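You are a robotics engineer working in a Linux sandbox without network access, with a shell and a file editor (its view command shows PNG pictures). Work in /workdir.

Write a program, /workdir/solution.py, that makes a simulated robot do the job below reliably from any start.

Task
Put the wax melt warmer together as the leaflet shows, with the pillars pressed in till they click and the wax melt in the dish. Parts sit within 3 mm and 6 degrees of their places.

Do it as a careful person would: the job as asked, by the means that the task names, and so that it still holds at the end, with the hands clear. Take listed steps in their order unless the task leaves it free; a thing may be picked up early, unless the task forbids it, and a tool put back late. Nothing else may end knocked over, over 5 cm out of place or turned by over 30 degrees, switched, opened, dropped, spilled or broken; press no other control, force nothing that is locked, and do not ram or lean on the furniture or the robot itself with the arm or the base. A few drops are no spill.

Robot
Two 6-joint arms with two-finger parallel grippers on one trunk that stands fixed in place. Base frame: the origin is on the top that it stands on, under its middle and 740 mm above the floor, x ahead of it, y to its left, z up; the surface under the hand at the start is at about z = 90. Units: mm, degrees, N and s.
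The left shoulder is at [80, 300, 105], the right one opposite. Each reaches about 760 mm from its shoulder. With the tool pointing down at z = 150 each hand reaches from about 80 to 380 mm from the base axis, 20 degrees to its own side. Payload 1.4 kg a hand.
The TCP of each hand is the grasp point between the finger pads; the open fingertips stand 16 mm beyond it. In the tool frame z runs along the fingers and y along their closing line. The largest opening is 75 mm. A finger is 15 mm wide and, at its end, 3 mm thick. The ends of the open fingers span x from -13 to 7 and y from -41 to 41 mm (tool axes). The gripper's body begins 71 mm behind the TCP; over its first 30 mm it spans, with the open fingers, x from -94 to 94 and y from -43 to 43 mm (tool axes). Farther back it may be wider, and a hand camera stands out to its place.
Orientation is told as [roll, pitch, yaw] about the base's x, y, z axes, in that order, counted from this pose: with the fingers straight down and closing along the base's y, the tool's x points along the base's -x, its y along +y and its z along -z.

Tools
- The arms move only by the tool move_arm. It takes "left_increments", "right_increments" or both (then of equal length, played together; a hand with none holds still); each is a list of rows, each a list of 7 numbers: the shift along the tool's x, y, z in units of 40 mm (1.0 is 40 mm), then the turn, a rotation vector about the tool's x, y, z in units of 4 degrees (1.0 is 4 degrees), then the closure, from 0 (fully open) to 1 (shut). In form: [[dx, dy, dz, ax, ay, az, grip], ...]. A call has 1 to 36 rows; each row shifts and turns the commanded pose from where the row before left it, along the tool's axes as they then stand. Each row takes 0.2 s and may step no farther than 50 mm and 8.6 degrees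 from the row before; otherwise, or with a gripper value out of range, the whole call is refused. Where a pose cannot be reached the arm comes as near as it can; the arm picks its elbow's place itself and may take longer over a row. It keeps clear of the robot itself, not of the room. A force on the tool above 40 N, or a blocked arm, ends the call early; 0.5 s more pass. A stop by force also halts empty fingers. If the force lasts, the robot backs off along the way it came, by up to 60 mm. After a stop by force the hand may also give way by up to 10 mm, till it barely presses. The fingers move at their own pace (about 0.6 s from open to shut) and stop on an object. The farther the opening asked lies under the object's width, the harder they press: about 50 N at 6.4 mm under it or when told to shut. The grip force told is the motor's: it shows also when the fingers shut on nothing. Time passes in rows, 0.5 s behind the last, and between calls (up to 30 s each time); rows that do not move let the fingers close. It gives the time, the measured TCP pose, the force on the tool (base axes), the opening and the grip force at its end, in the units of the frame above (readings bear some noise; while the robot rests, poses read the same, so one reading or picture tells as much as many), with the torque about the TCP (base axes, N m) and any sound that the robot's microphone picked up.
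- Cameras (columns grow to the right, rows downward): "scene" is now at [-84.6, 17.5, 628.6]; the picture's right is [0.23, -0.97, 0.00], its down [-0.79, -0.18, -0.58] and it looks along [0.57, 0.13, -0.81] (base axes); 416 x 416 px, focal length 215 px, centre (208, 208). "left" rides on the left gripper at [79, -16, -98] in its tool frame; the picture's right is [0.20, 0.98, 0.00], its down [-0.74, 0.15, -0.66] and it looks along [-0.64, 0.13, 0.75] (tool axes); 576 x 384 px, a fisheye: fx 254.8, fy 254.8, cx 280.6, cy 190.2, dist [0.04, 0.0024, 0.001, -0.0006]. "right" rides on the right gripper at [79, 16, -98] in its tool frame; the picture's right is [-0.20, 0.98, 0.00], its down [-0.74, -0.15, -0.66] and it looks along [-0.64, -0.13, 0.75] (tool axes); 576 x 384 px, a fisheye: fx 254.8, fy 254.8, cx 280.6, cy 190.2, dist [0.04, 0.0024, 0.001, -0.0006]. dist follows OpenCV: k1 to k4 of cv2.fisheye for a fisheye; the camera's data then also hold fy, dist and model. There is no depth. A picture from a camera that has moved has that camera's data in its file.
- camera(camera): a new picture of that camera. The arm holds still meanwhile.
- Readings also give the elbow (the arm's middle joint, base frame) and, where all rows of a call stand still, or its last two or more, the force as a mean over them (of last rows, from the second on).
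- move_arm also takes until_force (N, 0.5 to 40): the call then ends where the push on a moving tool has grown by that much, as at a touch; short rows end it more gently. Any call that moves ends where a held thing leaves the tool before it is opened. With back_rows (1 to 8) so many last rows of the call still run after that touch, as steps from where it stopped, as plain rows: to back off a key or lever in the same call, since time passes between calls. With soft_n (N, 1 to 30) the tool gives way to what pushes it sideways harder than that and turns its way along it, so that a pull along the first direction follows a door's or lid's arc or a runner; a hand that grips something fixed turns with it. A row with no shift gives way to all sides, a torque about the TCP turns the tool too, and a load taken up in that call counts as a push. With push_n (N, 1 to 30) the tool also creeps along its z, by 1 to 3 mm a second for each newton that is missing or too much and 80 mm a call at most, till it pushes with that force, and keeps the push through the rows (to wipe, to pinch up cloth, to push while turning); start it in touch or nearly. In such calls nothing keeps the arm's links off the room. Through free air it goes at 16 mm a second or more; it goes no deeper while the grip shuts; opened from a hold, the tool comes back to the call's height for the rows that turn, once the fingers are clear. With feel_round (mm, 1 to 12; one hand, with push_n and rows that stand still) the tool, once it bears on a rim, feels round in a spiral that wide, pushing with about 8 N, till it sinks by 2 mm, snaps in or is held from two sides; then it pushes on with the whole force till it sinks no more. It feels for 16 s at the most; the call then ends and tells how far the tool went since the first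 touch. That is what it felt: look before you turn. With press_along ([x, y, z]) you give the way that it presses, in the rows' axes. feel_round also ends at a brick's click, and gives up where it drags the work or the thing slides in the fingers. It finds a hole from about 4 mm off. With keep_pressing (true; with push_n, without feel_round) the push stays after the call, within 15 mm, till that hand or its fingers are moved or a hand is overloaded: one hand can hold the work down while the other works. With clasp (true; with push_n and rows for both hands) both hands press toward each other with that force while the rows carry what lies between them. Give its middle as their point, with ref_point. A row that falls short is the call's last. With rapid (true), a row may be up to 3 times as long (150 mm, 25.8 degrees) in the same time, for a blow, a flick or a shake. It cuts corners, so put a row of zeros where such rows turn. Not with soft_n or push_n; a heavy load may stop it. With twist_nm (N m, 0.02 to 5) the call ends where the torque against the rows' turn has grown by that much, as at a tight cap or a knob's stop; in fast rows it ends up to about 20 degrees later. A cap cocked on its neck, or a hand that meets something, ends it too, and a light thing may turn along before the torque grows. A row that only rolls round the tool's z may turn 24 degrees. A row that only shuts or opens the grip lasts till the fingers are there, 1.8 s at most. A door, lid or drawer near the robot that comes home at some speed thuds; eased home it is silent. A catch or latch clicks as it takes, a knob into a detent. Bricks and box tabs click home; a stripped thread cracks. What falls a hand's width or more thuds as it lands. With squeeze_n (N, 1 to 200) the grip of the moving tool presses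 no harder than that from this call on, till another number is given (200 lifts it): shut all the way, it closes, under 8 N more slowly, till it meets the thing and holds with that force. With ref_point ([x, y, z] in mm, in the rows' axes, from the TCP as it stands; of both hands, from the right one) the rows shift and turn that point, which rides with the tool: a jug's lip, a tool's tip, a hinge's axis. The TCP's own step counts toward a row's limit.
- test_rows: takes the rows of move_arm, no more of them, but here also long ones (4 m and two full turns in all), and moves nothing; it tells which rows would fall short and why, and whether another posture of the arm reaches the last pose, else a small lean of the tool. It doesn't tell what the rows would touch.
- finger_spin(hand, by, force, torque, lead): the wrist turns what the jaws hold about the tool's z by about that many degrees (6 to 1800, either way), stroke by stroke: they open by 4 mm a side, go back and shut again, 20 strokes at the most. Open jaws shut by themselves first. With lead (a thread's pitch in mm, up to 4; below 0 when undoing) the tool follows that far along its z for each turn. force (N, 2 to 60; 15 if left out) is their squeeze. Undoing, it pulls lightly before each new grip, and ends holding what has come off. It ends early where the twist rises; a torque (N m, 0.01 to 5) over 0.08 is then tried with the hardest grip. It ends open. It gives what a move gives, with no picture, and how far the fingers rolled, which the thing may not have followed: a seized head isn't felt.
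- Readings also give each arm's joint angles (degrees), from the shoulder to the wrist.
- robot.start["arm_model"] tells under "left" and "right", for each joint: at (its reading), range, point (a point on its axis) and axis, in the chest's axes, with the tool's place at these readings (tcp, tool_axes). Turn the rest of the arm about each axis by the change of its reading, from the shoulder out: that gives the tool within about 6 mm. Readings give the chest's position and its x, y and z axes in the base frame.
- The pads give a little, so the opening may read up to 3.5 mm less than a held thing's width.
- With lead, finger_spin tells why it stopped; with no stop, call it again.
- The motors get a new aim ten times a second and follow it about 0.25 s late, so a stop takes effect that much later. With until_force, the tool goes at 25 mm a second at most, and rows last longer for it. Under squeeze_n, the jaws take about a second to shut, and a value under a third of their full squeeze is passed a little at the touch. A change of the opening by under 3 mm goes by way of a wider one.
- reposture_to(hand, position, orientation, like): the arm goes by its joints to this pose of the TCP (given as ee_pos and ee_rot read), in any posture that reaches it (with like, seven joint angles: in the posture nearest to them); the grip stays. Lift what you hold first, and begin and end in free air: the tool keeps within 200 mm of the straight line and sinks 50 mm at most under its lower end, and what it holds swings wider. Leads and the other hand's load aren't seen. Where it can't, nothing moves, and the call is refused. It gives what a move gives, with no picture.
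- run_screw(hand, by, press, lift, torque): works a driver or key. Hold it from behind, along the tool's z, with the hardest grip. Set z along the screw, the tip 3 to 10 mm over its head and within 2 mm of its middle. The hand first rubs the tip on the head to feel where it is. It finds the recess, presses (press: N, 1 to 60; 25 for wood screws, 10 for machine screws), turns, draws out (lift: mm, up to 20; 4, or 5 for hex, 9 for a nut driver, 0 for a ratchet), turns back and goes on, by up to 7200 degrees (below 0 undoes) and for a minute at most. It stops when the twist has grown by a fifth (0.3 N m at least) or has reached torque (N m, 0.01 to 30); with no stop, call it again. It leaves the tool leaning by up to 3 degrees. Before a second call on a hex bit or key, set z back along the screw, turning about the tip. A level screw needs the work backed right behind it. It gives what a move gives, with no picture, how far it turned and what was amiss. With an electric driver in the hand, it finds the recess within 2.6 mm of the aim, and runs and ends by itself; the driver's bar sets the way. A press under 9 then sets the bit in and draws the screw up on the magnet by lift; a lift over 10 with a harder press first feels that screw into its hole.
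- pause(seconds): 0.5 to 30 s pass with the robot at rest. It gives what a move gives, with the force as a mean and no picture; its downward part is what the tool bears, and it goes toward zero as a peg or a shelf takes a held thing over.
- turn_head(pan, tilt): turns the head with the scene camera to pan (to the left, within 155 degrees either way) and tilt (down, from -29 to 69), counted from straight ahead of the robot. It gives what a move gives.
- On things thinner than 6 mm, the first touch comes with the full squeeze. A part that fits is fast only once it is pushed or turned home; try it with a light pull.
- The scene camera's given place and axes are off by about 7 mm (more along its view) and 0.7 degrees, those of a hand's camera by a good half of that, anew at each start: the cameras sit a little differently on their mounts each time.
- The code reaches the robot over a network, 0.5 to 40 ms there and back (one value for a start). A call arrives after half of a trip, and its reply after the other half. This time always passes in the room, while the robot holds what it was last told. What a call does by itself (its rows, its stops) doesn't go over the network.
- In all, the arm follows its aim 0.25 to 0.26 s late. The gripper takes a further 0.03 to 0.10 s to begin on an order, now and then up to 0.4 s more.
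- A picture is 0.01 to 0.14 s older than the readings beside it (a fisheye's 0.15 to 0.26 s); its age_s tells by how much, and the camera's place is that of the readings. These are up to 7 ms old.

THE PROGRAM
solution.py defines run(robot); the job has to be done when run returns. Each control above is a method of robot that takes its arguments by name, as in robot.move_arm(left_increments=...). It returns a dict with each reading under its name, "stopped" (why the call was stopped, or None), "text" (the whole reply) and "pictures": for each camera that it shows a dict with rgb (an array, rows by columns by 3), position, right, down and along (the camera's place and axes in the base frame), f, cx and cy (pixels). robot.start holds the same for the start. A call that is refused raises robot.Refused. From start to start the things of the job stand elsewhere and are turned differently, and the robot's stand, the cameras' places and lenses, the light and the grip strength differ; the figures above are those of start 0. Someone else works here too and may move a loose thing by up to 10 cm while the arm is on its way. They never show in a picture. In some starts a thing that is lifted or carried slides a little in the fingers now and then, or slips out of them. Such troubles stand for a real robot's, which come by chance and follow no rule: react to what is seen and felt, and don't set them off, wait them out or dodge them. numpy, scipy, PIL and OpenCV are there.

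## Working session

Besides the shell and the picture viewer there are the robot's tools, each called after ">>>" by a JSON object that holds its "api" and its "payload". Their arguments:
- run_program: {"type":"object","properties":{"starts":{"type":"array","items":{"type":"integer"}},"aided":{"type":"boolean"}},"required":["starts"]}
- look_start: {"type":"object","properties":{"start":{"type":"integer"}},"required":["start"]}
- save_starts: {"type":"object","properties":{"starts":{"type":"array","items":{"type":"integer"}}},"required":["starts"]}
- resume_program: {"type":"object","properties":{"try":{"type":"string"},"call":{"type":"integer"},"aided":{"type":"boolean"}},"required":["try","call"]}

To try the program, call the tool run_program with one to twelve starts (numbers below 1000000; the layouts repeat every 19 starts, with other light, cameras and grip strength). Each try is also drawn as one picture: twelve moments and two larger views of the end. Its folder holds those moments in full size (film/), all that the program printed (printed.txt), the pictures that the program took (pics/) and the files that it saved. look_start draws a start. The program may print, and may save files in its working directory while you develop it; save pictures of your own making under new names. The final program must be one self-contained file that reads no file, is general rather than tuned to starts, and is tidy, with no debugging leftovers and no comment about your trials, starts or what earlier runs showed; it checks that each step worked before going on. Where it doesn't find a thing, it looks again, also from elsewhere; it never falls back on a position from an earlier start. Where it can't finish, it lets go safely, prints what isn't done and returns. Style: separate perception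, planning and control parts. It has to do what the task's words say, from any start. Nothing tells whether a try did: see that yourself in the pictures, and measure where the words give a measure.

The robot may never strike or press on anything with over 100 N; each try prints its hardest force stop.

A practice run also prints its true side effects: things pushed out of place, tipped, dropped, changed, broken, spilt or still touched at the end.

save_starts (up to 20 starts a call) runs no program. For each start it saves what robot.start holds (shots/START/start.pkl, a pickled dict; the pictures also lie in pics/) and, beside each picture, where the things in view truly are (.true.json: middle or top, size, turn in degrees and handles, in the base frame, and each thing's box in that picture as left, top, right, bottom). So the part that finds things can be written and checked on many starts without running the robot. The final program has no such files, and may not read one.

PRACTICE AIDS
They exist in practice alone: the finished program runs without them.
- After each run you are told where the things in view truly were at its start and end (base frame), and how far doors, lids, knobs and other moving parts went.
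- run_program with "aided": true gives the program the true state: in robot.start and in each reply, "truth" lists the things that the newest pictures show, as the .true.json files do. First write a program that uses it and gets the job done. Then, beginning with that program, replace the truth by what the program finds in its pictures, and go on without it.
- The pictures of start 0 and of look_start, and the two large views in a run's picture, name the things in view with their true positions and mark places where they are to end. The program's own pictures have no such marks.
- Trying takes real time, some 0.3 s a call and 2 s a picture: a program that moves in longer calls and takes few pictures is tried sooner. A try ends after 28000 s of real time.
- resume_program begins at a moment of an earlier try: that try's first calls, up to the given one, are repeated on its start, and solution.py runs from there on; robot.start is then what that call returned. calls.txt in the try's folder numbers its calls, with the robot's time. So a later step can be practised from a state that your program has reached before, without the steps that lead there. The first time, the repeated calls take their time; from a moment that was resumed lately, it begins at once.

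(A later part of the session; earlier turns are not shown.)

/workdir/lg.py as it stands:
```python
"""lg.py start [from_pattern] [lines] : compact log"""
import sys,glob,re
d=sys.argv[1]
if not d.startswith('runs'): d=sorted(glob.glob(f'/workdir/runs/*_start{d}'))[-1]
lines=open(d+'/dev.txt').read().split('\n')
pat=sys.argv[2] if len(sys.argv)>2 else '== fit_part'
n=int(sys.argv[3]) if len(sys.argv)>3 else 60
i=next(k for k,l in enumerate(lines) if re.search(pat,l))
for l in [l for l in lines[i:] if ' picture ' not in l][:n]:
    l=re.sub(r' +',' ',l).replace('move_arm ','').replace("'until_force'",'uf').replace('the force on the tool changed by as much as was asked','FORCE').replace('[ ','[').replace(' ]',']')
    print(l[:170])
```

```bash
cd /workdir; cat src/b_vision.py src/d_calibration.py
```

```text
# ======================================================================================
# Perception: pictures, the outlines of the parts, and fitting the one to the other
# ======================================================================================

TABLE_LEVEL = 190.0
# Weights of red, green, blue and warmth (red beyond blue) that give a value which is higher outside
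# an edge than inside it. The last number is 1 where it may be either way round.
DARK = np.array([1 / 3, 1 / 3, 1 / 3, 0.0, 0.0])
EITHER = np.array([1 / 3, 1 / 3, 1 / 3, 0.0, 1.0])
WARM = np.array([0.0, 0.0, 0.0, -1.0, 0.0])
BRASS = np.array([0.0, -0.75, 1.0, 0.0, 0.0])
CREAM = np.array([-1.0, -0.4, 0.4, 0.0, 0.0])
PURPLE = np.array([-0.35, 1.0, -0.5, 0.0, 0.0])
WOOD = np.array([-0.8, 0.0, 1.0, 0.0, 0.0])
WEIGHTS, TWO_WAY = slice(9, 13), 13


class View:
    """One picture with its lens, balanced so that the table is a neutral grey.

    pose is where its camera is believed to be, and blockers are the robot's solids in its frame.
    """

    def __init__(self, picture):
        self.focal = picture["f"]
        self.centre = np.array([picture["cx"], picture["cy"]], float)
        self.distortion = picture["dist"] if picture.get("model") == "fisheye" else None
        left, _, right = np.linalg.svd(np.c_[picture["right"], picture["down"], picture["along"]])
        self.told_pose = pose(picture["position"], left @ right)
        self.pose, self.camera, self.joints, self.fingers, self.blockers = self.told_pose, None, None, [], []
        self.image = np.asarray(picture["rgb"], np.float32)
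        self.lit = cv2.erode((cv2.blur(self.image.max(2), (5, 5)) > 9).astype(np.uint8), np.ones((5, 5)),
                             borderValue=0)
        clipped = np.clip((self.image - 244.0) / 8.0, 0.0, 1.0)
        self.image = self.image * (TABLE_LEVEL / self._table_colour()).astype(np.float32)
        self.image += clipped * (self.image.max(2, keepdims=True) - self.image)
        self.image = np.dstack([self.image, np.maximum(self.image[..., 0] - self.image[..., 2], 0.0)])
        self._blur, self._slopes = None, None

    def _table_colour(self):
        grid = np.stack(np.meshgrid(np.arange(100, 600, 10), np.arange(-200, 450, 10), 0), -1)
        pixels = self.project(apply(inverse(self.told_pose), grid.reshape(-1, 3)))
        pixels = pixels[self.shows(pixels)]
        colours = self.colours(pixels) if len(pixels) > 50 else self.image[self.lit > 0]
        colours = colours[np.ptp(colours, axis=1) <= 0.25 * colours.max(1)]
        level = colours.mean(1)
        low, high = np.percentile(level, (45, 80))
        return colours[(level >= low) & (level <= high)].mean(0)

    def project(self, points):
        """Pixels of points given in the camera's frame."""
        across = np.hypot(points[..., 0], points[..., 1]) + 1e-9
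        if self.distortion is None:
            radius = across / np.maximum(points[..., 2], 1e-3)
        else:
            angle = np.arctan2(across, points[..., 2])
            square, k = np.minimum(angle * angle, 2.5), self.distortion
            radius = angle * (1 + square * (k[0] + square * (k[1] + square * (k[2] + square * k[3]))))
        return self.centre + self.focal * points[..., :2] * (radius / across)[..., None]

    def pixels(self, points):
        """Pixels of points given in the base frame."""
        return self.project(apply(inverse(self.pose), points))

    def without(self, points):
        """A copy that does not show what lies at these points of the base frame."""
        view = copy.copy(self)
        view.lit = self.lit.copy()
        for pixel in np.clip(self.pixels(points), -9, 9999).round().astype(int):
            cv2.circle(view.lit, tuple(map(int, pixel)), 3, 0, -1)
        return view

    def blockers_placed(self):
        return [solid.placed(self.pose) for solid in self.blockers]

    def shows(self, pixels):
        return self._sample(self.lit, pixels, cv2.INTER_NEAREST) > 0

    def channels(self, pixels):
        return self._sample(self.image, pixels, cv2.INTER_LINEAR)

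    def colours(self, pixels):
        return self.channels(pixels)[..., :3]

    def bare(self, pixels):
        """Tells which pixels look like the table, in light or shade."""
        colours = self.colours(pixels)
        level = colours.mean(-1)
        return (level > 0.5 * TABLE_LEVEL) & (np.ptp(colours, axis=-1) < 0.13 * level)

    def busy(self, points, radius):
        """Tells which points of the base frame have clear edges within about a radius of them."""
        steps = cv2.morphologyEx(self.image[..., :3], cv2.MORPH_GRADIENT, np.ones((3, 3))).max(2) > 18.0
        away = cv2.distanceTransform((~steps).astype(np.uint8), cv2.DIST_L2, 3)
        away = self._sample(away, self.pixels(points), cv2.INTER_LINEAR)
        return away < 0.7 * radius * self.focal / np.linalg.norm(points - self.pose[:3, 3], axis=1)

    def slopes(self, pixels, blur):
        """The colour steps across the picture's columns and rows, at a given scale."""
        if blur != self._blur:
            soft = cv2.GaussianBlur(self.image, (0, 0), blur)
            gain = np.hypot(blur, 0.9) * 2.5 / 8
            self._blur, self._slopes = blur, [cv2.Sobel(soft, -1, dx, 1 - dx, scale=gain) for dx in (1, 0)]
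        return [self._sample(image, pixels, cv2.INTER_LINEAR) for image in self._slopes]

    @staticmethod
    def _sample(image, pixels, how):
        count = pixels.size // 2
        places = np.zeros((count // 256 + 1, 256, 2), np.float32)
        places.reshape(-1, 2)[:count] = np.clip(pixels, -9, 9999).reshape(-1, 2)
        values = cv2.remap(image, places, None, how).reshape(-1, *image.shape[2:])
        return values[:count].reshape(pixels.shape[:-1] + image.shape[2:])


def edge_rows(points, tangents, outward, colour, keep=None):
    """Edge points as rows of: position, tangent, outward direction, colour weights."""
    rows = np.hstack([np.broadcast_to(part, (len(points), np.shape(part)[-1]))
                      for part in (points, tangents, outward, colour)])
    return rows if keep is None else rows[keep]


def moved_edges(where, rows):
    rotation = where[:3, :3].T
    return np.c_[apply(where, rows[:, :3]), rows[:, 3:6] @ rotation, rows[:, 6:9] @ rotation, rows[:, 9:]]


def rim_edges(eye, radius, height, colour, facing=(-1.0, 1.0), centre=(0.0, 0.0, 0.0), count=None):
    """Points of a level circle, where the wall under it faces the eye by a cosine in facing."""
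    count = count or int(np.clip(radius * 2.0, 14, 84))
    outward = direction((np.arange(count) + 0.5) * 360.0 / count)
    points = outward * radius + centre + (0, 0, height)
    cosine = (unit(eye - points) * outward).sum(1)
    return edge_rows(points, np.cross((0, 0, 1), outward), outward, colour,
                     (cosine >= facing[0]) & (cosine < facing[1]))


def line_edges(start, end, outward, colour, spacing=3.5):
    start, end = np.asarray(start, float), np.asarray(end, float)
    count = max(int(np.linalg.norm(end - start) / spacing), 1)
    return edge_rows(start + np.outer((np.arange(count) + 0.5) / count, end - start),
                     unit(end - start), outward, colour)


def wall_edges(eye, radius, bottom, top, colour, spacing=3.5):
    """The two straight sides of an upright cylinder as the eye sees them."""
    spread = np.degrees(np.arccos(min(radius / (np.hypot(*eye[:2]) + 1e-9), 1.0)))
    sides = direction(bearing(eye) + np.array([-spread, spread]))
    rows = np.vstack([line_edges(side * radius + (0, 0, bottom), side * radius + (0, 0, top), side, colour, spacing)
                      for side in sides])
    return rows if np.hypot(*eye[:2]) > radius + 0.3 * abs(eye[2] - top) else rows[:0]


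def outline_edges(eye, radius, bottom, top, colour):
    """The whole silhouette of an upright cylinder."""
    far, near = (-1.0, -0.02), (0.02, 1.0)
    return np.vstack([rim_edges(eye, radius, top, colour, far if eye[2] > top else near),
                      rim_edges(eye, radius, bottom, colour, far if eye[2] < bottom else near),
                      wall_edges(eye, radius, bottom, top, colour)])


def stack_edges(eye, sections, colour):
    """The silhouette, from any side, of cylinders on one axis. Each is given by its radius, bottom and top."""
    solids, rows = [Solid.cylinder(*section) for section in sections], []
    side = 0.3 * np.hypot(*eye[:2]) / np.linalg.norm(eye)
    for k, (radius, bottom, top) in enumerate(sections):
        own = [wall_edges(eye, radius, bottom + 1.0, top - 1.0, colour, np.clip((top - bottom) / 6.0, 1.5, 3.5))]
        for end, sign in ((bottom, -1.0), (top, 1.0)):
            facing = (-1.0, -side) if sign * (eye[2] - end) > 0 else (side, 1.0)
            own.append(rim_edges(eye, radius, end, colour, facing, count=int(np.clip(radius * 2.5, 20, 84))))
            own[-1][:, 8] = sign
        own = np.vstack(own)
        rows.append(own[~hidden(eye, 2 * own[:, :3] - eye, solids[:k] + solids[k + 1:], 0.2)])
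    return np.vstack(rows)


def box_edges(eye, low, high, colour):
    """The silhouette of a box."""
    bounds, axes, rows = np.array([low, high], float), np.eye(3), []
    for axis, first, second in itertools.product(range(3), (0, 1), (0, 1)):
        faces = (((axis + 1) % 3, first), ((axis + 2) % 3, second))
        if sum((eye[k] - bounds[end, k]) * (end - 0.5) > 0 for k, end in faces) == 1:
            corner = sum(axes[k] * bounds[end, k] for k, end in faces)
            outward = unit(sum(axes[k] * (end - 0.5) for k, end in faces))
            rows.append(line_edges(corner + axes[axis] * (low[axis] + 3), corner + axes[axis] * (high[axis] - 3),
                                   outward, colour, 5.0))
    return np.vstack(rows)


def finger_edges(eye, opening):
    """The silhouette of the fingers' ends, in the tool frame."""
    back = ((7.02, 2.13, 17.01), (7.49, 7.01, -12.75), (8.01, 19.83, -44.87))
    pad = ((4.81, 0.0, 15.56), (-5.54, 0.0, 14.29), (-25.58, 0.0, -10.4))
    rows = []
    for sign in (-1, 1):
        for corners, outward in ((back, sign), (pad, -sign)):
            if corners is pad and sign * eye[1] > opening / 2 - 6:
                continue
            corners = np.array(corners) * (1, sign, 1) + (0, sign * opening / 2, 0)
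            for start, end in zip(corners, corners[1:]):
                margin = 0.12 * (end - start)
                rows.append(line_edges(start + margin, end - margin, (0, outward, 0), DARK, 2.0))
    return np.vstack(rows)


def edge_normals(view, points, tangents, outward):
    """Pixels of edge points given in the camera's frame, and their outward normals there."""
    pixels = view.project(points)
    along = unit(view.project(points + 0.3 * tangents) - pixels)
    normals = np.stack([-along[..., 1], along[..., 0]], -1)
    side = np.sign(((view.project(points + 0.3 * outward) - pixels) * normals).sum(-1))
    return pixels, normals * side[..., None]


def edge_scores(view, rows, rotations, positions, blur):
    """How well the edges meet the picture, from -1 to 1, for many poses in the camera's frame."""
    scores = []
    for first in range(0, len(positions), 4000):
        chunk = slice(first, first + 4000)
        turned = [np.einsum("gij,nj->gni", rotations[chunk].astype(np.float32),
                            rows[:, k:k + 3].astype(np.float32), optimize=True) for k in (0, 3, 6)]
        pixels, normals = edge_normals(view, turned[0] + positions[chunk, None].astype(np.float32), *turned[1:])
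        across, down = [(slope * rows[:, WEIGHTS].astype(np.float32)).sum(-1) for slope in view.slopes(pixels, blur)]
        square = across * normals[..., 0] + down * normals[..., 1]
        size = np.hypot(across, down) + 1e-6
        agreement = (square / size) ** 3 * size / (size + 10.0)
        agreement = np.where(rows[:, TWO_WAY] > 0, 1.3 * np.abs(agreement) - 0.3, agreement)
        scores.append((agreement * view.shows(pixels)).mean(1))
    return np.concatenate(scores)


def find_edges(view, rows, reach):
    """Looks along each normal for the nearest clear edge: its pixel, the normal, and its contrast."""
    pixels, normals = edge_normals(view, rows[:, :3], rows[:, 3:6], rows[:, 6:9])
    along = np.c_[-normals[:, 1], normals[:, 0]]
    offsets = np.arange(-reach - 1.25, reach + 1.26, 0.5)
    line = pixels[:, None] + normals[:, None] * offsets[:, None]
    profile = sum((view.channels(line + k * along[:, None]) * rows[:, None, WEIGHTS]).sum(-1) for k in (-1, 0, 1)) / 3
    rise = (profile[:, 3:] + profile[:, 2:-1] - profile[:, 1:-2] - profile[:, :-3]) / 2
    rise = np.where(rows[:, TWO_WAY, None] > 0, np.abs(rise), rise)
    middles = (offsets[3:] + offsets[:-3])[1:-1] / 2
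    before, here, after = rise[:, :-2], rise[:, 1:-1], rise[:, 2:]
    peaks = np.where((here >= before) & (here >= after), here, 0.0)
    best = np.argmax(peaks * np.exp(-0.5 * (middles / reach) ** 2), 1)
    pick = np.arange(len(rows)), best
    curve = np.minimum(before[pick] - 2 * here[pick] + after[pick], -1e-6)
    offset = middles[best] + 0.5 * np.clip(0.5 * (before[pick] - after[pick]) / curve, -1, 1)
    return pixels + normals * offset[:, None], normals, peaks[pick]


class Fit:
    """Fits the pose of a shape in the camera's frame to the edges in a view.

    edges_at gives the shape's visible edge rows for a pose. The fit starts at start and is held to
    expected by covariance, which is told as a step in the shape's own axes.
    """

    NOISE, HALO = 0.45, 0.2
    VAGUE = np.diag(np.array([50.0, 50.0, 50.0, 20.0, 20.0, 20.0]) ** -2)

    def __init__(self, view, edges_at, expected, covariance, start=None, reaches=(5, 4, 3, 2, 2), tolerance=1.0):
        self.pose = expected if start is None else start
        self.covariance, self.share, self.count, self.surprise = covariance, 0.0, 0, 0.0
        prior = np.zeros((7, 7))
        prior[:6, :6], prior[6, 6] = np.linalg.inv(covariance), self.HALO ** -2
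        halo = 0.0
        for reach in reaches:
            rows = edges_at(self.pose)
            if len(rows) >= 8:
                rows = rows[view.shows(view.project(apply(self.pose, rows[:, :3])))]
            if len(rows) < 8:
                return
            found, normals, contrast = find_edges(view, moved_edges(self.pose, rows), reach)
            trust = np.clip((contrast - 2.0) / 10.0, 0.0, 1.0)
            # Blur lets the bright side of an edge spread a little; the fit allows for that.
            spread = np.sign(rows[:, WEIGHTS][:, :3].sum(1)) * (1.0 - rows[:, TWO_WAY])

            def misfit(where):
                return ((view.project(apply(where, rows[:, :3])) - found) * normals).sum(1) + halo * spread

            for _ in range(3):
                error = misfit(self.pose)
                slope = np.c_[np.array([misfit(self.pose @ step_pose(0.01 * axis)) - error
                                        for axis in np.eye(6)]).T / 0.01, spread]
                weight = trust / (1 + (error / max(0.4 * tolerance ** 2, (reach - 1) / 3)) ** 2) / self.NOISE ** 2
                normal = slope.T @ (slope * weight[:, None]) + prior
                pull = prior @ np.r_[step_between(expected, self.pose), halo]
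                step = -np.linalg.solve(normal, slope.T @ (weight * error) + pull)
                self.pose, halo = self.pose @ step_pose(step[:6]), halo + step[6]
        self.rows, self.error = rows, misfit(self.pose)
        self.matched = (np.abs(self.error) < tolerance) & (contrast > 3.0)
        self.count, self.share = int(self.matched.sum()), float(self.matched.mean())
        self.covariance = np.linalg.inv(normal)[:6, :6]
        departure = step_between(expected, self.pose)
        self.surprise = float(np.sqrt(departure @ prior[:6, :6] @ departure))
        # What the picture says without the expectation: a step from the fitted pose, and its covariance.
        self.own_covariance = np.linalg.inv(np.linalg.inv(self.covariance) - prior[:6, :6] + self.VAGUE)
        self.own_step = self.own_covariance @ prior[:6, :6] @ departure


# ======================================================================================
# Perception: learning from the pictures how far the robot's readings are off
# ======================================================================================

class Unknowns:
    """Some numbers to be estimated, each expected to be zero within its spread."""

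    def __init__(self, spread):
        self.spread = np.asarray(spread, float)
        self.values = np.zeros(len(self.spread))


class Spot(Unknowns):
    """The place where a thing has been for some pictures: at rest on the table, or else in any pose."""

    def __init__(self, shape, guess, spread=40.0, resting=True):
        self.guess, spin = shape.at_rest(guess) if resting else guess, 10.0 if shape.period else 1.0
        if not resting:
            super().__init__((spread, spread, spread, 10.0, 10.0, spin))
        elif is_lying(self.guess):
            super().__init__((0.05, spread, spread, 10.0, 0.03, spin))
        else:
            super().__init__((spread, spread, 0.05, 0.03, 0.03, spin))

    @property
    def pose(self):
        return self.guess @ step_pose(self.values)


class SceneCamera(Unknowns):
    """The head's camera sits a little differently than told."""

    NOISE = np.diag(np.array([1.5, 1.5, 4.0, 0.15, 0.15, 0.15]) ** 2)

    def __init__(self):
        super().__init__((6.0, 6.0, 10.0, 1.0, 1.0, 0.8))

    def place(self, view):
        """The camera's pose, its slopes over the unknowns, and its scatter from picture to picture."""
        return view.told_pose @ step_pose(self.values), np.eye(6), self.NOISE


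class ArmModel(Unknowns):
    """An arm as it truly is: its footing, joint offsets, sag under its weight, and camera mount."""

    FOOTING, OFFSETS, SAG, MOUNT = slice(0, 6), slice(6, 12), slice(12, 18), slice(18, 24)
    PLAY = np.array([0.13, 0.06, 0.06, 0.08, 0.08, 0.15])
    NOISE = np.diag(np.array([0.3, 0.3, 0.5, 0.1, 0.1, 0.1]) ** 2)

    def __init__(self, side, told_mount):
        super().__init__(np.r_[3.0, 3.0, 2.0, 0.4, 1.5, 0.3, np.full(6, 2.0),
                               0.01, 0.4, 1.0, 1.2, 1.0, 0.01, 2.5, 2.7, 5.0, 0.25, 0.25, 0.3])
        self.side, self.told_mount, self.refused = side, told_mount, []

    def balks_at(self, tool):
        """Tells whether the robot has refused to go to a pose much like this one."""
        return any(np.linalg.norm(step_between(tool, other) / np.repeat((30.0, 20.0), 3)) < 1.0 for other in self.refused)

    @property
    def mount(self):
        return self.told_mount @ step_pose(self.values[self.MOUNT])

    @property
    def footing(self):
        return pose(shoulder(self.side)) @ step_pose(self.values[self.FOOTING]) @ pose(-shoulder(self.side))

    @staticmethod
    def _levers(joints):
        """Roughly how much of the arm's weight bears on each joint."""
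        upper, fore, hand, swing = np.sin(np.radians(
            [joints[1], joints[1] + joints[2] - 14.0, joints[1:4].sum() - 180.0, joints[4] - 90.0]))
        return np.array([0.0, upper + fore, fore, hand, swing, 0.0])

    def _bend(self, joints):
        return self.values[self.OFFSETS] + self.values[self.SAG] * self._levers(joints)

    def tool(self, joints):
        """Where the tool truly is at these told joint angles."""
        return self.footing @ forward(self.side, joints + self._bend(joints))

    def joints(self, tool):
        """The told joint angles at which the tool is truly at this pose."""
        true = joints_for(self.side, inverse(self.footing) @ tool)
        return true - self._bend(true - self._bend(true))

    def place(self, view):
        """The camera's pose, its slopes over the unknowns, and its scatter from picture to picture."""
        tool, points, axes = arm_chain(self.side, view.joints + self._bend(view.joints))
        camera = tool @ self.mount
        carry = adjoint(inverse(camera))
        turns = carry @ np.c_[np.radians(np.cross(points, axes)), axes].T
        slopes = np.c_[carry @ adjoint(pose(shoulder(self.side))), turns, turns * self._levers(view.joints), np.eye(6)]
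        return self.footing @ camera, slopes, (turns * self.PLAY ** 2) @ turns.T + self.NOISE


class Calibration:
    """A robust least-squares estimate of the cameras' errors and the things' spots from all sightings."""

    FINGER_NOISE = np.diag(np.array([0.4, 0.4, 0.8, 0.2, 0.2, 0.2]) ** 2)

    def __init__(self, cameras):
        self.sightings, self.columns, self.covariance = [], {}, np.zeros((0, 0))
        for camera in cameras:
            self._enrol(camera)

    def _enrol(self, unknowns):
        first = len(self.covariance)
        self.columns[unknowns] = slice(first, first + len(unknowns.spread))
        self.covariance = block_diag(self.covariance, np.diag(unknowns.spread ** 2))

    def _predict(self, view, spot):
        """A spot's pose in the camera's frame, its slopes over all unknowns, and its scatter.

        With no spot it is the pose of the camera's own hand.
        """
        slopes = np.zeros((6, len(self.covariance)))
        if spot is None:
            seen = inverse(view.camera.mount)
            slopes[:, self.columns[view.camera]][:, ArmModel.MOUNT] = -adjoint(inverse(seen))
            return seen, slopes, self.FINGER_NOISE
        camera, camera_slopes, scatter = view.camera.place(view)
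        seen = inverse(camera) @ spot.pose
        carry = adjoint(inverse(seen))
        slopes[:, self.columns[view.camera]] = -carry @ camera_slopes
        if spot in self.columns:
            slopes[:, self.columns[spot]] = np.eye(6)
        return seen, slopes, carry @ scatter @ carry.T

    def expect(self, view, spot):
        """Where a spot should be seen in the camera's frame, and the covariance of that."""
        seen, slopes, scatter = self._predict(view, spot)
        if spot is not None and spot not in self.columns:
            scatter = scatter + np.diag(spot.spread ** 2)
        return seen, slopes @ self.covariance @ slopes.T + scatter

    def add(self, view, spot, fit):
        if spot is not None and spot not in self.columns:
            self._enrol(spot)
        stamp = SimpleNamespace(camera=view.camera, joints=view.joints, told_pose=view.told_pose)
        self.sightings.append((stamp, spot, fit.pose, fit.own_step, 3.0 * fit.own_covariance))
        for newest in (self.sightings[-1], None):
            self._improve(newest)

    def _improve(self, trusted):
        values = np.concatenate([unknowns.values for unknowns in self.columns])
        normal = np.diag(np.concatenate([unknowns.spread for unknowns in self.columns]) ** -2)
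        pull = normal @ values
        for sighting in self.sightings:
            view, spot, fitted, step, covariance = sighting
            seen, slopes, scatter = self._predict(view, spot)
            error = step_between(fitted, seen) - step
            weight = np.linalg.inv(covariance + scatter)
            if sighting is not trusted:
                weight = weight / (1.0 + error @ weight @ error / 15.0)
            normal += slopes.T @ weight @ slopes
            pull += slopes.T @ weight @ error
        self.covariance = np.linalg.inv(normal)
        values -= self.covariance @ pull
        for unknowns, columns in self.columns.items():
            unknowns.values = values[columns]
```

```bash
cd /workdir; python3 lg.py 223 . 400 | cut -c1-190 | grep -n -A45 "INJECT melt" | head -90
```

```text
390:INJECT melt dish 3 33 [385.22 9.73 85.24]
391-#279 left n=1 t=395.9 [390.3, -1.8, 108.7] F [0.0, 0.6, -0.7] w 69.3 0.0 
392-#281 left n=3 t=398.0 [390.2, -1.4, 124.2] F [-1.3, 1.0, -1.1] w 69.3 0.1 
393-#282 left n=2 t=402.1 [389.8, -0.5, 123.3] F [0.8, -1.4, 0.9] w 0.3 20.4 
394-!! TROUBLE the melt dish slipped out of the fingers
395-== survey
396-#283 left n=5 t=403.7 [390.1, -0.5, 148.4] F [-3.5, 1.9, -0.9] w 0.3 20.5 
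397-#284 left n=1 t=404.4 [390.7, -0.9, 168.8] F [0.4, 0.6, 0.3] w 0.3 21.0 
398-#285 left n=1 t=405.6 [390.4, -0.2, 167.4] F [2.2, -2.4, 0.8] w 74.9 0.0 
399-#286 right n=3 t=406.7 [258.7, -300.8, 186.4] F [1.4, 0.0, 2.5] w 75.0 0.0 
400-#287 left n=36 t=414.6 [116.9, 497.0, 195.8] F [-0.2, 0.9, 0.1] w 74.9 0.1 
```

```bash
cd /workdir; cat lg.py; f=$(ls -d runs/022_start223); grep -n -A110 "INJECT melt" $f/printed.txt | cut -c1-200 | grep -v "^[0-9]*-#" | head -90
```

```text
"""lg.py start [from_pattern] [lines] : compact log"""
import sys,glob,re
d=sys.argv[1]
if not d.startswith('runs'): d=sorted(glob.glob(f'/workdir/runs/*_start{d}'))[-1]
lines=open(d+'/dev.txt').read().split('\n')
pat=sys.argv[2] if len(sys.argv)>2 else '== fit_part'
n=int(sys.argv[3]) if len(sys.argv)>3 else 60
i=next(k for k,l in enumerate(lines) if re.search(pat,l))
for l in [l for l in lines[i:] if ' picture ' not in l][:n]:
    l=re.sub(r' +',' ',l).replace('move_arm ','').replace("'until_force'",'uf').replace('the force on the tool changed by as much as was asked','FORCE').replace('[ ','[').replace(' ]',']')
    print(l[:170])
```

```bash
cd /workdir; grep -A150 "INJECT melt" runs/022_start223/dev.txt | cut -c1-220 | sed 's/  */ /g' | grep -v "move_arm" | head -70
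```

```text
INJECT melt dish 3 33 [385.22 9.73 85.24]
!! TROUBLE the melt dish slipped out of the fingers
== survey
#290 picture scene
 TRUTH {'name': 'melt dish', 'centre': [396.0, 7.0, 16.0], 'size': [58.0, 58.0, 32.0], 'yaw': 6.0, 'tilt': 0, 'foot_top_z': [0.0, 32.0]}
#293 picture left
#296 picture left
#299 picture left
#302 picture left
#305 picture scene
#308 picture right
#311 picture right
 sight #290 leaflet ok sh 0.97 n 105 sur 2.2 [460.38 177.04 3.42] yaw -137.8 tilt 0.3
 sight #305 leaflet ok sh 0.99 n 103 sur 1.9 [460.61 176.98 3.17] yaw -137.7 tilt 0.3
 sight #293 slate base ok sh 0.91 n 233 sur 1.7 [493.57 479.16 0.5 ] yaw 167.7 tilt 0.1
 sight #296 slate base ok sh 0.86 n 284 sur 0.8 [492.74 480.46 0.46] yaw 168.0 tilt 0.1
 sight #299 slate base ok sh 0.84 n 356 sur 1.2 [492.03 480.46 0.28] yaw 168.1 tilt 0.2
 sight #302 slate base BAD sh 0.00 n 0 sur 0.0 
 sight #308 slate base no fit 
 sight #311 slate base ok sh 0.80 n 214 sur 0.7 [491.65 481.08 0.28] yaw 168.0 tilt 0.1
 sight #305 slate base no fit 
 sight #290 slate base ok sh 0.85 n 311 sur 2.2 [493.74 480.08 -3.68] yaw 167.9 tilt 0.3
 sight #296 pillar rack ok sh 1.00 n 67 sur 0.5 [418.38 335.86 -0.08] yaw -141.7 tilt 0.0
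 sight #293 pillar rack ok sh 1.00 n 74 sur 1.1 [418.36 334.96 0.29] yaw -141.9 tilt 0.1
 sight #299 pillar rack ok sh 1.00 n 74 sur 0.6 [418.3 336.03 -0.33] yaw -141.7 tilt 0.0
 sight #302 pillar rack ok sh 1.00 n 74 sur 1.0 [418.46 336.06 -0.24] yaw -141.6 tilt 0.1
 sight #308 pillar rack no fit 
 sight #311 pillar rack ok sh 0.97 n 65 sur 0.6 [417.61 336.76 0.32] yaw -141.6 tilt 0.1
 sight #305 pillar rack ok sh 1.00 n 20 sur 0.2 [418.37 336.41 0.5 ] yaw -141.6 tilt 0.0
 sight #290 pillar rack ok sh 1.00 n 74 sur 0.6 [418.89 336.45 -1.7 ] yaw -141.6 tilt 0.1
 sight #296 wax melt ok sh 1.00 n 47 sur 0.2 [341.69 244.09 -0.11] yaw -153.9 tilt 0.0
 sight #299 wax melt ok sh 1.00 n 46 sur 0.6 [341.58 243.72 -0.24] yaw -154.0 tilt 0.1
 sight #293 wax melt BAD sh 1.00 n 12 sur 0.1 
 sight #302 wax melt ok sh 1.00 n 46 sur 0.6 [341.87 243.58 -0.21] yaw -154.0 tilt 0.0
 sight #308 wax melt no fit 
 sight #311 wax melt ok sh 1.00 n 47 sur 0.6 [342.94 244.09 0.48] yaw -154.0 tilt 0.1
 sight #305 wax melt ok sh 1.00 n 48 sur 0.3 [342.11 243.74 -0.65] yaw -153.9 tilt 0.0
 sight #290 wax melt ok sh 1.00 n 48 sur 0.3 [342.1 243.7 -0.67] yaw -153.9 tilt 0.0
== hunt melt dish 
#314 picture left
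#317 picture left
#320 picture left
 sight #320 slate base ok sh 0.73 n 205 sur 1.4 [491.08 480.56 -0.94] yaw 168.0 tilt 0.1
 sight #320 pillar rack ok sh 1.00 n 74 sur 1.2 [416.91 336.59 -0.21] yaw -141.5 tilt 0.0
 sight #320 wax melt ok sh 1.00 n 48 sur 1.5 [340.95 243.42 -0.85] yaw -153.8 tilt 0.1
 guessR #296 mid [384.3 15.5 15.8] axis [-0. 0. -1.] -> 0.60 mid [384.5 9.7 15.6] axis [-0. 0. -1.]
 guessR #299 mid [345.7 15.5 29.2] axis [0.98 0.21 0. ] -> 0.30 mid [375.1 16.7 29. ] axis [ 1. -0.07 0. ]
 guessR #302 mid [350.5 20.3 29.2] axis [0.92 0.4 0. ] -> 0.32 mid [375.9 13.9 29. ] axis [ 1. -0.04 -0. ]
 guessR #308 mid [384.3 10.7 15.8] axis [-0. -0. -1.] -> 0.60 mid [384.7 9.5 15.6] axis [ 0. 0. -1.]
 guessR #311 mid [389.2 10.7 15.8] axis [-0. -0. -1.] -> 0.60 mid [384.7 10.3 15.7] axis [-0. -0. -1.]
 guessR #314 mid [384.3 10.7 15.8] axis [-0. 0. -1.] -> 0.60 mid [385. 9.5 15.1] axis [-0. 0. -1.]
 guessR #317 mid [379.5 15.5 29.2] axis [ 0.65 -0.76 0. ] -> 0.39 mid [379. 13.1 28.1] axis [ 0.93 -0.37 0. ]
 guessR #320 mid [384.3 10.7 15.8] axis [-0. -0. -1.] -> 0.60 mid [384.9 10.1 15.5] axis [-0. -0. -1.]
 guess #296 mid [461.7 189.5 63.2] axis [ 0.75 -0.43 -0.5 ] -> 0.25 mid [476.4 186.3 54. ] axis [ 0.37 -0.86 -0.35]
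 guess #302 mid [471.3 184.7 63.2] axis [ 0.86 0.09 -0.5 ] -> 0.20 mid [478.9 183.6 52.5] axis [ 0.73 -0.48 -0.48]
 guess #314 mid [452. 170.2 86.7] axis [ 0.41 0.1 -0.91] -> 0.20 mid [471.9 172.5 71.3] axis [ 0.24 -0.19 -0.95]
 guess #314 mid [452. 179.8 49.2] axis [ 0.7 -0.71 0. ] -> 0.23 mid [453.4 177.1 51.2] axis [ 0.68 -0.73 -0.03]
 guess #320 mid [447.2 102.5 33.2] axis [ 0.79 0.36 -0.5 ] -> 0.16 mid [451.9 109.5 27.6] axis [0.76 0.6 0.25]
 HUNT melt dish reach 200.0 at [384. 11. 0.]: 0.60 mid [385. 9.5 15.1] axis [-0. 0. -1.]
== fit_part melt dish
 move ('left', array([385., 9., 31.]), array([233., 79., 29.]))
== take left melt dish melt dish
#324 picture left
 sight #324 melt dish ok sh 0.77 n 55 sur 1.0 mid [390. 6.3 15.4] axis [-0. 0. -1.]
#327 picture left
 sight #327 melt dish ok sh 0.68 n 48 sur 1.2 mid [390.8 7.6 15.7] axis [-0. 0. -1.]
 how [-42. 35. 0. 0.]
#330 picture left
 sight #330 melt dish ok sh 0.69 n 49 sur 1.5 mid [389.5 7.7 16. ] axis [ 0. 0. -1.]
#333 picture left
```

```bash
cd /workdir; rm -f v/sv.png; python3 sv.py 223 314,317,320,324,327,330 288 192 460 384 1 plain
```

```text
(768, 1380, 3)
```

View /workdir/v/sv.png

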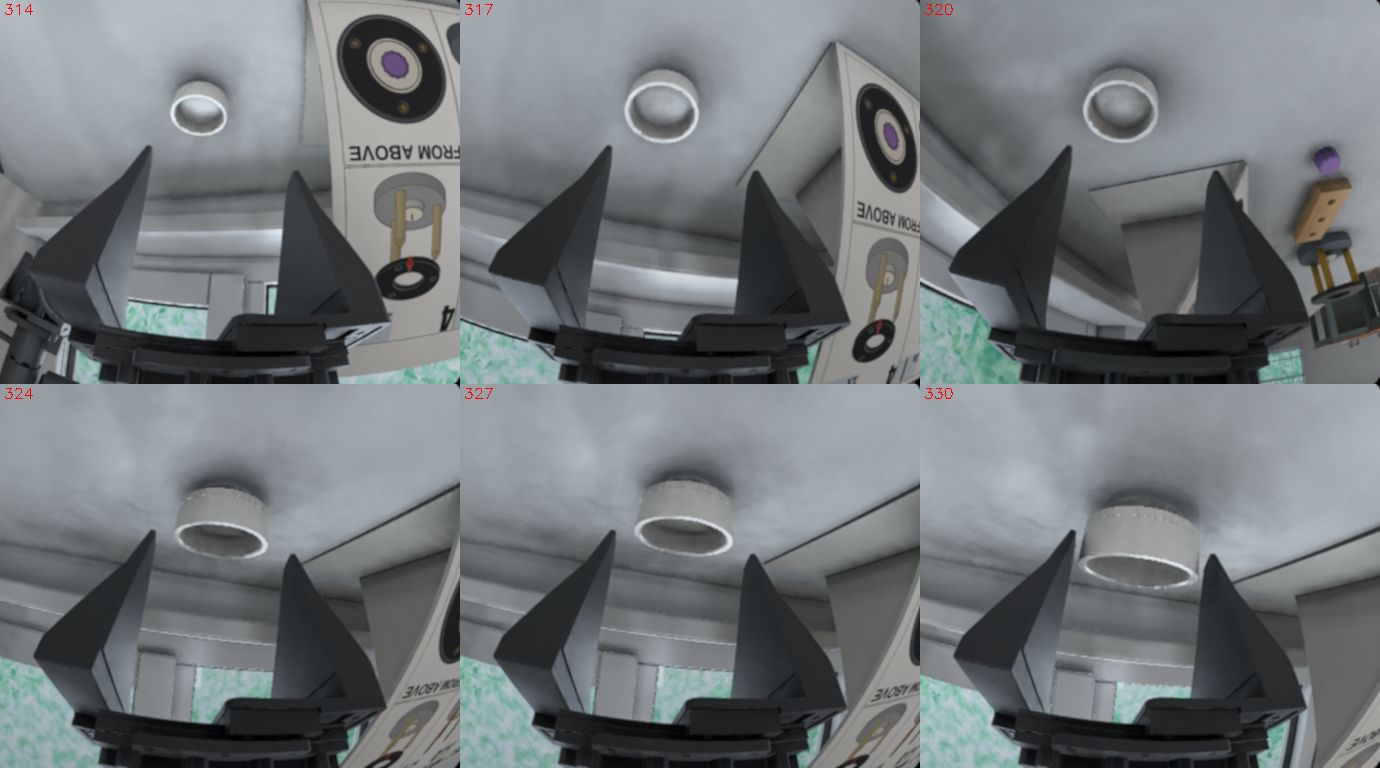

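```bash
cd /workdir; for s in 224 228; do grep -A250 "INJECT melt" runs/022_start$s/dev.txt | cut -c1-200 | sed 's/  */ /g' | grep -v "move_arm" | grep -A28 "== hunt" | head -32; done
```

```text
== hunt melt dish 
#374 picture left
 sight #374 slate base ok sh 0.91 n 275 sur 2.0 [253.98 -4.55 1.03] yaw 163.1 tilt 0.1
#377 picture left
 sight #377 slate base ok sh 0.96 n 105 sur 0.9 [254.24 -3.92 -0.36] yaw 163.4 tilt 0.1
 sight #377 pillar rack ok sh 1.00 n 60 sur 1.7 [498.49 264.97 1.28] yaw -114.2 tilt 0.2
#380 picture left
 sight #380 slate base ok sh 1.00 n 33 sur 0.7 [253.96 -3.5 -0.43] yaw 163.4 tilt 0.1
 sight #380 pillar rack no fit 
 sight #380 wax melt no fit 
 guessR #359 mid [200. 139.9 15.8] axis [-0. 0. -1.] -> 0.53 mid [198.8 141.5 14.5] axis [-0. 0. -1.]
 guessR #362 mid [200. 139.9 15.8] axis [-0. 0. -1.] -> 0.53 mid [198.7 141.6 14.6] axis [ 0. -0. -1.]
 guessR #368 mid [204.8 135.1 15.8] axis [-0. -0. -1.] -> 0.52 mid [198.7 141.7 15.5] axis [ 0. 0. -1.]
 guessR #371 mid [195.2 72.2 29.2] axis [ 0.69 -0.72 0. ] -> 0.17 mid [205.7 56.9 29.6] axis [ 0.17 -0.99 0. ]
 guessR #374 mid [200. 139.9 15.8] axis [-0. 0. -1.] -> 0.53 mid [198.7 141.7 14.5] axis [-0. 0. -1.]
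 guessR #377 mid [195.2 144.7 15.8] axis [-0. 0. -1.] -> 0.52 mid [198.8 141.8 15.3] axis [-0. 0. -1.]
 guessR #380 mid [175.8 144.7 29.2] axis [0.97 0.25 0. ] -> 0.30 mid [189.7 150. 29.5] axis [ 0.91 -0.42 0. ]
 guessR #380 mid [209.7 149.6 29.2] axis [ 0.59 -0.81 0. ] -> 0.33 mid [191.1 150.2 29.2] axis [ 0.83 -0.56 0. ]
 guess #359 mid [243.5 23.9 116.7] axis [-0.18 0.38 -0.91] -> 0.27 mid [257. -10.9 93.9] axis [-0.08 0.1 -0.99]
 guess #374 mid [238.7 19.1 125.8] axis [-0. 0. -1.] -> 0.20 mid [252.1 -5.8 110.8] axis [-0.18 -0.26 -0.95]
 HUNT melt dish reach 200.0 at [128. 111. 0.]: 0.53 mid [198.7 141.7 14.5] axis [-0. 0. -1.]
== fit_part melt dish
 move ('left', array([199., 142., 31.]), array([328., 261., 29.]))
== take left melt dish melt dish
#384 picture left
 sight #384 melt dish ok sh 0.57 n 40 sur 3.0 mid [197.8 136.7 14.6] axis [-0. 0.01 -1. ]
#387 picture left
 sight #387 melt dish ok sh 0.59 n 41 sur 1.7 mid [197.5 135.9 15.2] axis [-0. 0. -1.]
 how [-94. 35. 0. 0.]
== hunt melt dish 
#293 picture right
 sight #293 pillar rack ok sh 1.00 n 55 sur 1.1 [479.9 245.32 0.06] yaw -103.4 tilt 0.0
#296 picture right
 sight #296 pillar rack no fit 
 sight #296 wax melt ok sh 1.00 n 48 sur 0.6 [327.27 187.18 -0.03] yaw 164.0 tilt 0.0
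#299 picture right
 sight #299 slate base ok sh 0.99 n 73 sur 3.5 [138.95 172.8 1.4 ] yaw -133.9 tilt 0.2
 sight #299 pillar rack ok sh 1.00 n 26 sur 1.3 [478.85 245.49 0.45] yaw -103.3 tilt 0.0
 sight #299 wax melt ok sh 1.00 n 48 sur 1.3 [326.76 186.62 -0.73] yaw 164.1 tilt 0.1
 guessR #275 mid [280.8 35.7 29.2] axis [ 0.01 -1. 0. ] -> 0.19 mid [276.2 27.9 28.5] axis [ 0.61 -0.79 -0. ]
 guessR #278 mid [276. 30.9 29.2] axis [ 0.66 -0.75 0. ] -> 0.21 mid [275.8 31.3 28.4] axis [ 0.78 -0.63 0. ]
 guessR #281 mid [271.2 30.9 29.2] axis [ 0.59 -0.81 0. ] -> 0.20 mid [275.5 32.7 28.7] axis [ 0.79 -0.62 0. ]
 guessR #287 mid [290.5 1.9 15.8] axis [-0. -0. -1.] -> 0.46 mid [293.1 5. 14. ] axis [-0. -0. -1.]
 guessR #290 mid [290.5 1.9 15.8] axis [-0. -0. -1.] -> 0.46 mid [293. 5. 13.8] axis [-0. -0. -1.]
 guessR #296 mid [290.5 1.9 15.8] axis [-0. -0. -1.] -> 0.46 mid [293.1 4.6 13.8] axis [-0. -0. -1.]
 guessR #299 mid [305. -22.3 29.2] axis [-0.77 0.64 0. ] -> 0.19 mid [290.3 -14.9 28.6] axis [0.02 1. 0. ]
 guess #290 mid [469.3 59.9 123.2] axis [ 0.45 -0.74 -0.5 ] -> 0.17 mid [461.7 51. 120.7] axis [ 0.34 -0.87 -0.34]
 guess #293 mid [483.8 98.5 88.7] axis [-0.42 0.8 0.42] -> 0.17 mid [509.6 115. 71.9] axis [-0.28 0.91 0.29]
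 guess #296 mid [488.7 50.2 27.7] axis [0.29 0.58 0.77] -> 0.16 mid [498.2 60.6 24.3] axis [0.36 0.35 0.86]
 HUNT melt dish reach 200.0 at [358. -46. 0.]: 0.46 mid [293. 5. 13.8] axis [-0. -0. -1.]
== fit_part melt dish
 move ('right', array([293., 5., 30.]), array([ 299., -153., 29.]))
== take right melt dish melt dish
#304 picture right
 sight #304 melt dish BAD sh 0.53 n 37 sur 0.7 
 guessR #304 mid [346.2 48.5 15.8] axis [-0. -0. -1.] -> 0.27 mid [337.3 48.4 16. ] axis [-0. -0. -1.]
 guessR #304 mid [278.5 -9.5 16. ] axis [0. 0. 1.] -> 0.25 mid [282.6 -5.2 14.8] axis [0. 0. 1.]
 HUNT melt dish reach 120.0 at [293. 5. 14.]: 0.27 mid [337.3 48.4 16. ] axis [-0. -0. -1.]
--
== hunt melt dish 
#334 picture left
```

```bash
cd /workdir; rm -f v/sv.png; python3 sv.py 224 359,374,377,380,384,387 288 150 230 190 2 
```

```text
(760, 1380, 3)
```

View /workdir/v/sv.png

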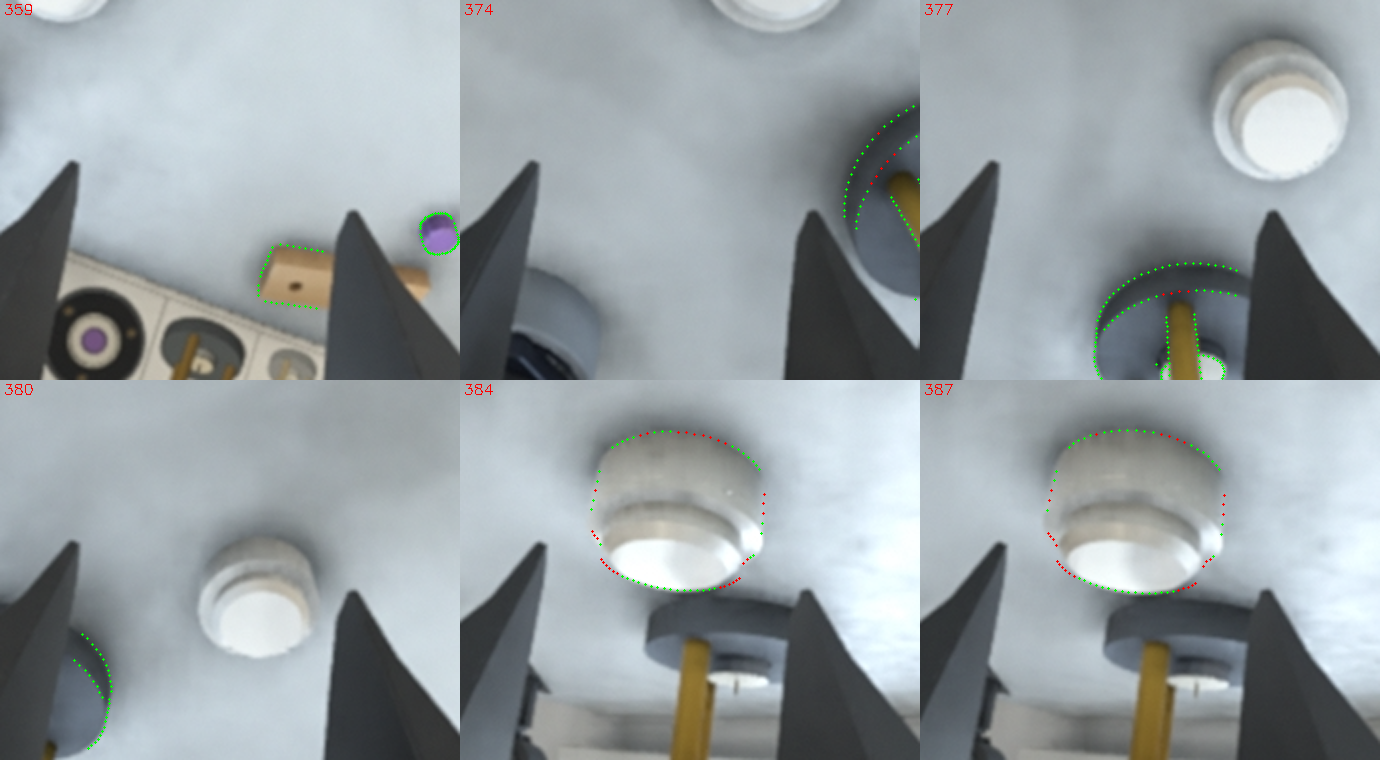

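```bash
cd /workdir; for d in runs/0*; do if [ -f $d/printed.txt ] && ! grep -q INJECT $d/dev.txt 2>/dev/null; then s=$(grep -h -i "slip" $d/printed.txt $d/dev.txt 2>/dev/null | sort -u | head -3 | cut -c1-90 | tr '\n' '|'); echo "$(basename $d) $s"; fi; done | awk 'NF>1' ; ls runs | wc -l; ls runs/022_start223; for d in runs/019* runs/02*; do n=$(grep -c "slipped out" $d/dev.txt); m=$(grep -c "^INJECT" $d/dev.txt); [ $n -ne $m ] && echo $d $n $m $(grep "slipped out" $d/dev.txt | cut -c11-30); done
```

```text
011_start2     held melt dish SLIP ok  sh 0.85 n 82 sur 2.9 [ 1.34  0.2   3.64  0.16 -0.99 -0.03]|
011_start5     held brass pillar SLIP ok  sh 0.92 n 61 sur 0.9 [-1.41  0.36 -3.49  0.15 -1.49 -0.05]|    held brass pillar SLIP ok  sh 0.92 n 61 sur 1.8 [-1.34  0.35 -2.75  0.49  0.71 -0.18]|    held dish ring SLIP ok  sh 0.59 n 83 sur 3.0 [-3.13  0.09 -0.47 -1.19 -0.89 -3.69]|
012_start0     held brass pillar SLIP ok  sh 0.83 n 52 sur 2.2 [ 7.08  0.02 12.16 -0.74 -9.75  0.06]|    held brass pillar SLIP ok  sh 0.90 n 56 sur 1.6 [-0.96  0.21 -2.02 -0.03 -0.14  0.01]|    held brass pillar SLIP ok  sh 0.93 n 69 sur 2.7 [ 6.47 -0.17 16.66 -0.65 -1.18  0.01]|
012_start1     held melt dish SLIP ok  sh 0.55 n 52 sur 2.3 [ 2.51 -0.15 -2.51 -0.21 -1.85  0.09]|
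012_start3     held wax melt SLIP ok  sh 0.68 n 23 sur 1.4 [ 1.59  0.09  2.72  0.01  0.68 -0.02]|
012_start4     held brass pillar SLIP ok  sh 0.94 n 50 sur 1.4 [-1.73  0.11 -2.22 -0.32 -0.84  0.09]|
012_start7     held tealight SLIP ok  sh 0.90 n 56 sur 2.1 [ 0.18  0.4  -0.06  0.63 -1.98 -0.26]|
012_start8     held brass pillar SLIP ok  sh 0.72 n 38 sur 0.8 [-0.11  0.08 12.62  0.06  0.46 -0.02]|    held brass pillar SLIP ok  sh 0.99 n 67 sur 2.6 [ 3.47  0.55 20.6   0.5   0.52 -0.31]|
013_start0     held brass pillar SLIP ok  sh 0.83 n 62 sur 0.9 [ 0.39  0.13  1.87  0.16 -0.66 -0.04]|    held brass pillar SLIP ok  sh 0.88 n 64 sur 1.3 [ 0.16  0.    4.2  -0.36 -0.17  0.06]|
013_start1     held melt dish SLIP ok  sh 0.65 n 61 sur 3.9 [ 1.12 -0.02 -3.76 -0.18 -1.4   0.04]|
013_start4     held melt dish SLIP ok  sh 0.89 n 86 sur 4.5 [-0.38  0.06 -1.42  0.22 -0.76 -0.06]|
014_start12     held brass pillar SLIP ok  sh 0.88 n 59 sur 1.3 [-1.22  0.25 -2.33 -0.17  0.01  0.09]|    held brass pillar SLIP ok  sh 0.91 n 42 sur 2.6 [ 4.61  0.26 10.77 -1.05 -4.63  0.35]|
015_start15     held brass pillar SLIP ok  sh 0.95 n 62 sur 0.8 [ 0.7   0.17  4.22  0.04  0.   -0.02]|
015_start17     held brass pillar SLIP ok  sh 0.92 n 61 sur 0.9 [-0.36  0.11  3.57  0.07 -0.31 -0.03]|
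015_start18     held brass pillar SLIP ok  sh 0.98 n 50 sur 2.2 [ 0.06  0.5  -0.75 -0.13 -0.56  0.01]|    held dish ring SLIP ok  sh 0.71 n 98 sur 4.7 [-1.53 -0.44  2.64  0.66 -0.81 -1.11]|
017_start19     held melt dish SLIP ok  sh 0.76 n 78 sur 2.1 [-1.56 -0.25 -2.28  0.15 -0.7  -0.05]|!! TROUBLE the dish ring slipped out of the fingers|Trouble: the dish ring slipped out of the fingers.|
017_start22     held brass pillar SLIP ok  sh 0.84 n 64 sur 1.4 [-0.83  0.2  -1.38  0.02  0.45 -0.01]|
017_start25     held brass pillar SLIP ok  sh 0.90 n 60 sur 1.6 [-1.76 -0.06 -1.24  0.25 -1.   -0.17]|    held brass pillar SLIP ok  sh 0.91 n 74 sur 2.6 [-1.26 -0.3  -0.27 -0.82  1.12  0.58]|
017_start29     held brass pillar SLIP ok  sh 0.82 n 64 sur 1.7 [-1.18  0.07 -1.19  0.11  0.38 -0.03]|    held brass pillar SLIP ok  sh 0.94 n 80 sur 1.6 [ 0.45  0.22  4.5   0.14  1.14 -0.05]|!! TROUBLE the melt dish slipped out of the fingers|
017_start32     held brass pillar SLIP ok  sh 0.79 n 59 sur 2.2 [ 1.9   0.23 10.64 -0.44 -2.19  0.08]|    held brass pillar SLIP ok  sh 0.83 n 73 sur 2.7 [ 4.24  0.15 13.05  0.01  0.15 -0.  ]|    held brass pillar SLIP ok  sh 0.84 n 64 sur 2.1 [ 3.38  0.29 11.49 -0.45 -2.1   0.11]|
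017_start34     held brass pillar SLIP ok  sh 0.86 n 71 sur 2.4 [-1.52  0.37 -1.23  0.01  0.39  0.02]|    held melt dish SLIP ok  sh 0.80 n 82 sur 3.3 [ 1.89 -0.09  0.42 -0.2   0.57  0.2 ]|
017_start36     held brass pillar SLIP ok  sh 0.84 n 65 sur 2.5 [-1.27  0.15 -0.79  0.32  0.23 -0.09]|    held melt dish SLIP ok  sh 0.81 n 81 sur 2.1 [-0.15 -0.45 -0.   -0.43  1.52  0.15]|
018_start100     held brass pillar SLIP ok  sh 0.86 n 75 sur 2.6 [-2.1   0.37  3.54  0.34  1.6  -0.05]|
018_start101 !! TROUBLE the brass pillar slipped out of the fingers|Trouble: the brass pillar slipped out of the fingers.|
018_start103     held melt dish SLIP ok  sh 0.80 n 82 sur 2.1 [ 2.02  0.03  7.85 -0.32 -4.26  0.07]|    held wax melt SLIP ok  sh 0.77 n 24 sur 0.9 [ 0.09  0.15 -1.71 -0.06 -7.57 -0.02]|
018_start105     held brass pillar SLIP ok  sh 0.87 n 66 sur 1.6 [-1.57  0.32 -0.33  0.08  0.54 -0.02]|!! TROUBLE the dish ring slipped out of the fingers|Trouble: the dish ring slipped out of the fingers.|
018_start106     held dish ring SLIP ok  sh 0.69 n 111 sur 2.2 [-2.97  0.37  0.44 -0.08 -0.34 -0.47]|
018_start107 !! TROUBLE the dish ring slipped out of the fingers|Trouble: the dish ring slipped out of the fingers.|
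018_start109     held brass pillar SLIP ok  sh 0.66 n 38 sur 2.8 [-5.43  0.72  0.31 -0.42 30.54  0.13]|    held brass pillar SLIP ok  sh 0.88 n 58 sur 3.1 [-3.66  0.54  0.37  0.01 17.23 -0.04]|
018_start19 !! TROUBLE the brass pillar slipped out of the fingers|Trouble: the brass pillar slipped out of the fingers.|
018_start29     held brass pillar SLIP ok  sh 0.76 n 53 sur 3.8 [  6.23  -0.46  13.1   -0.7  -12.1    |    held brass pillar SLIP ok  sh 0.86 n 70 sur 2.3 [ 7.16 -0.5  18.   -0.16 -1.46  0.04]|!! TROUBLE the wax melt slipped out of the fingers|
102
calls.txt
dev.txt
film
film.png
log.pkl
pics
printed.txt
solution.py
runs/019_start200 0 2
runs/019_start201 0 2
runs/019_start205 0 2
runs/022_start227 3 2 the dish ring slipp the melt dish slipp the melt dish slipp
```

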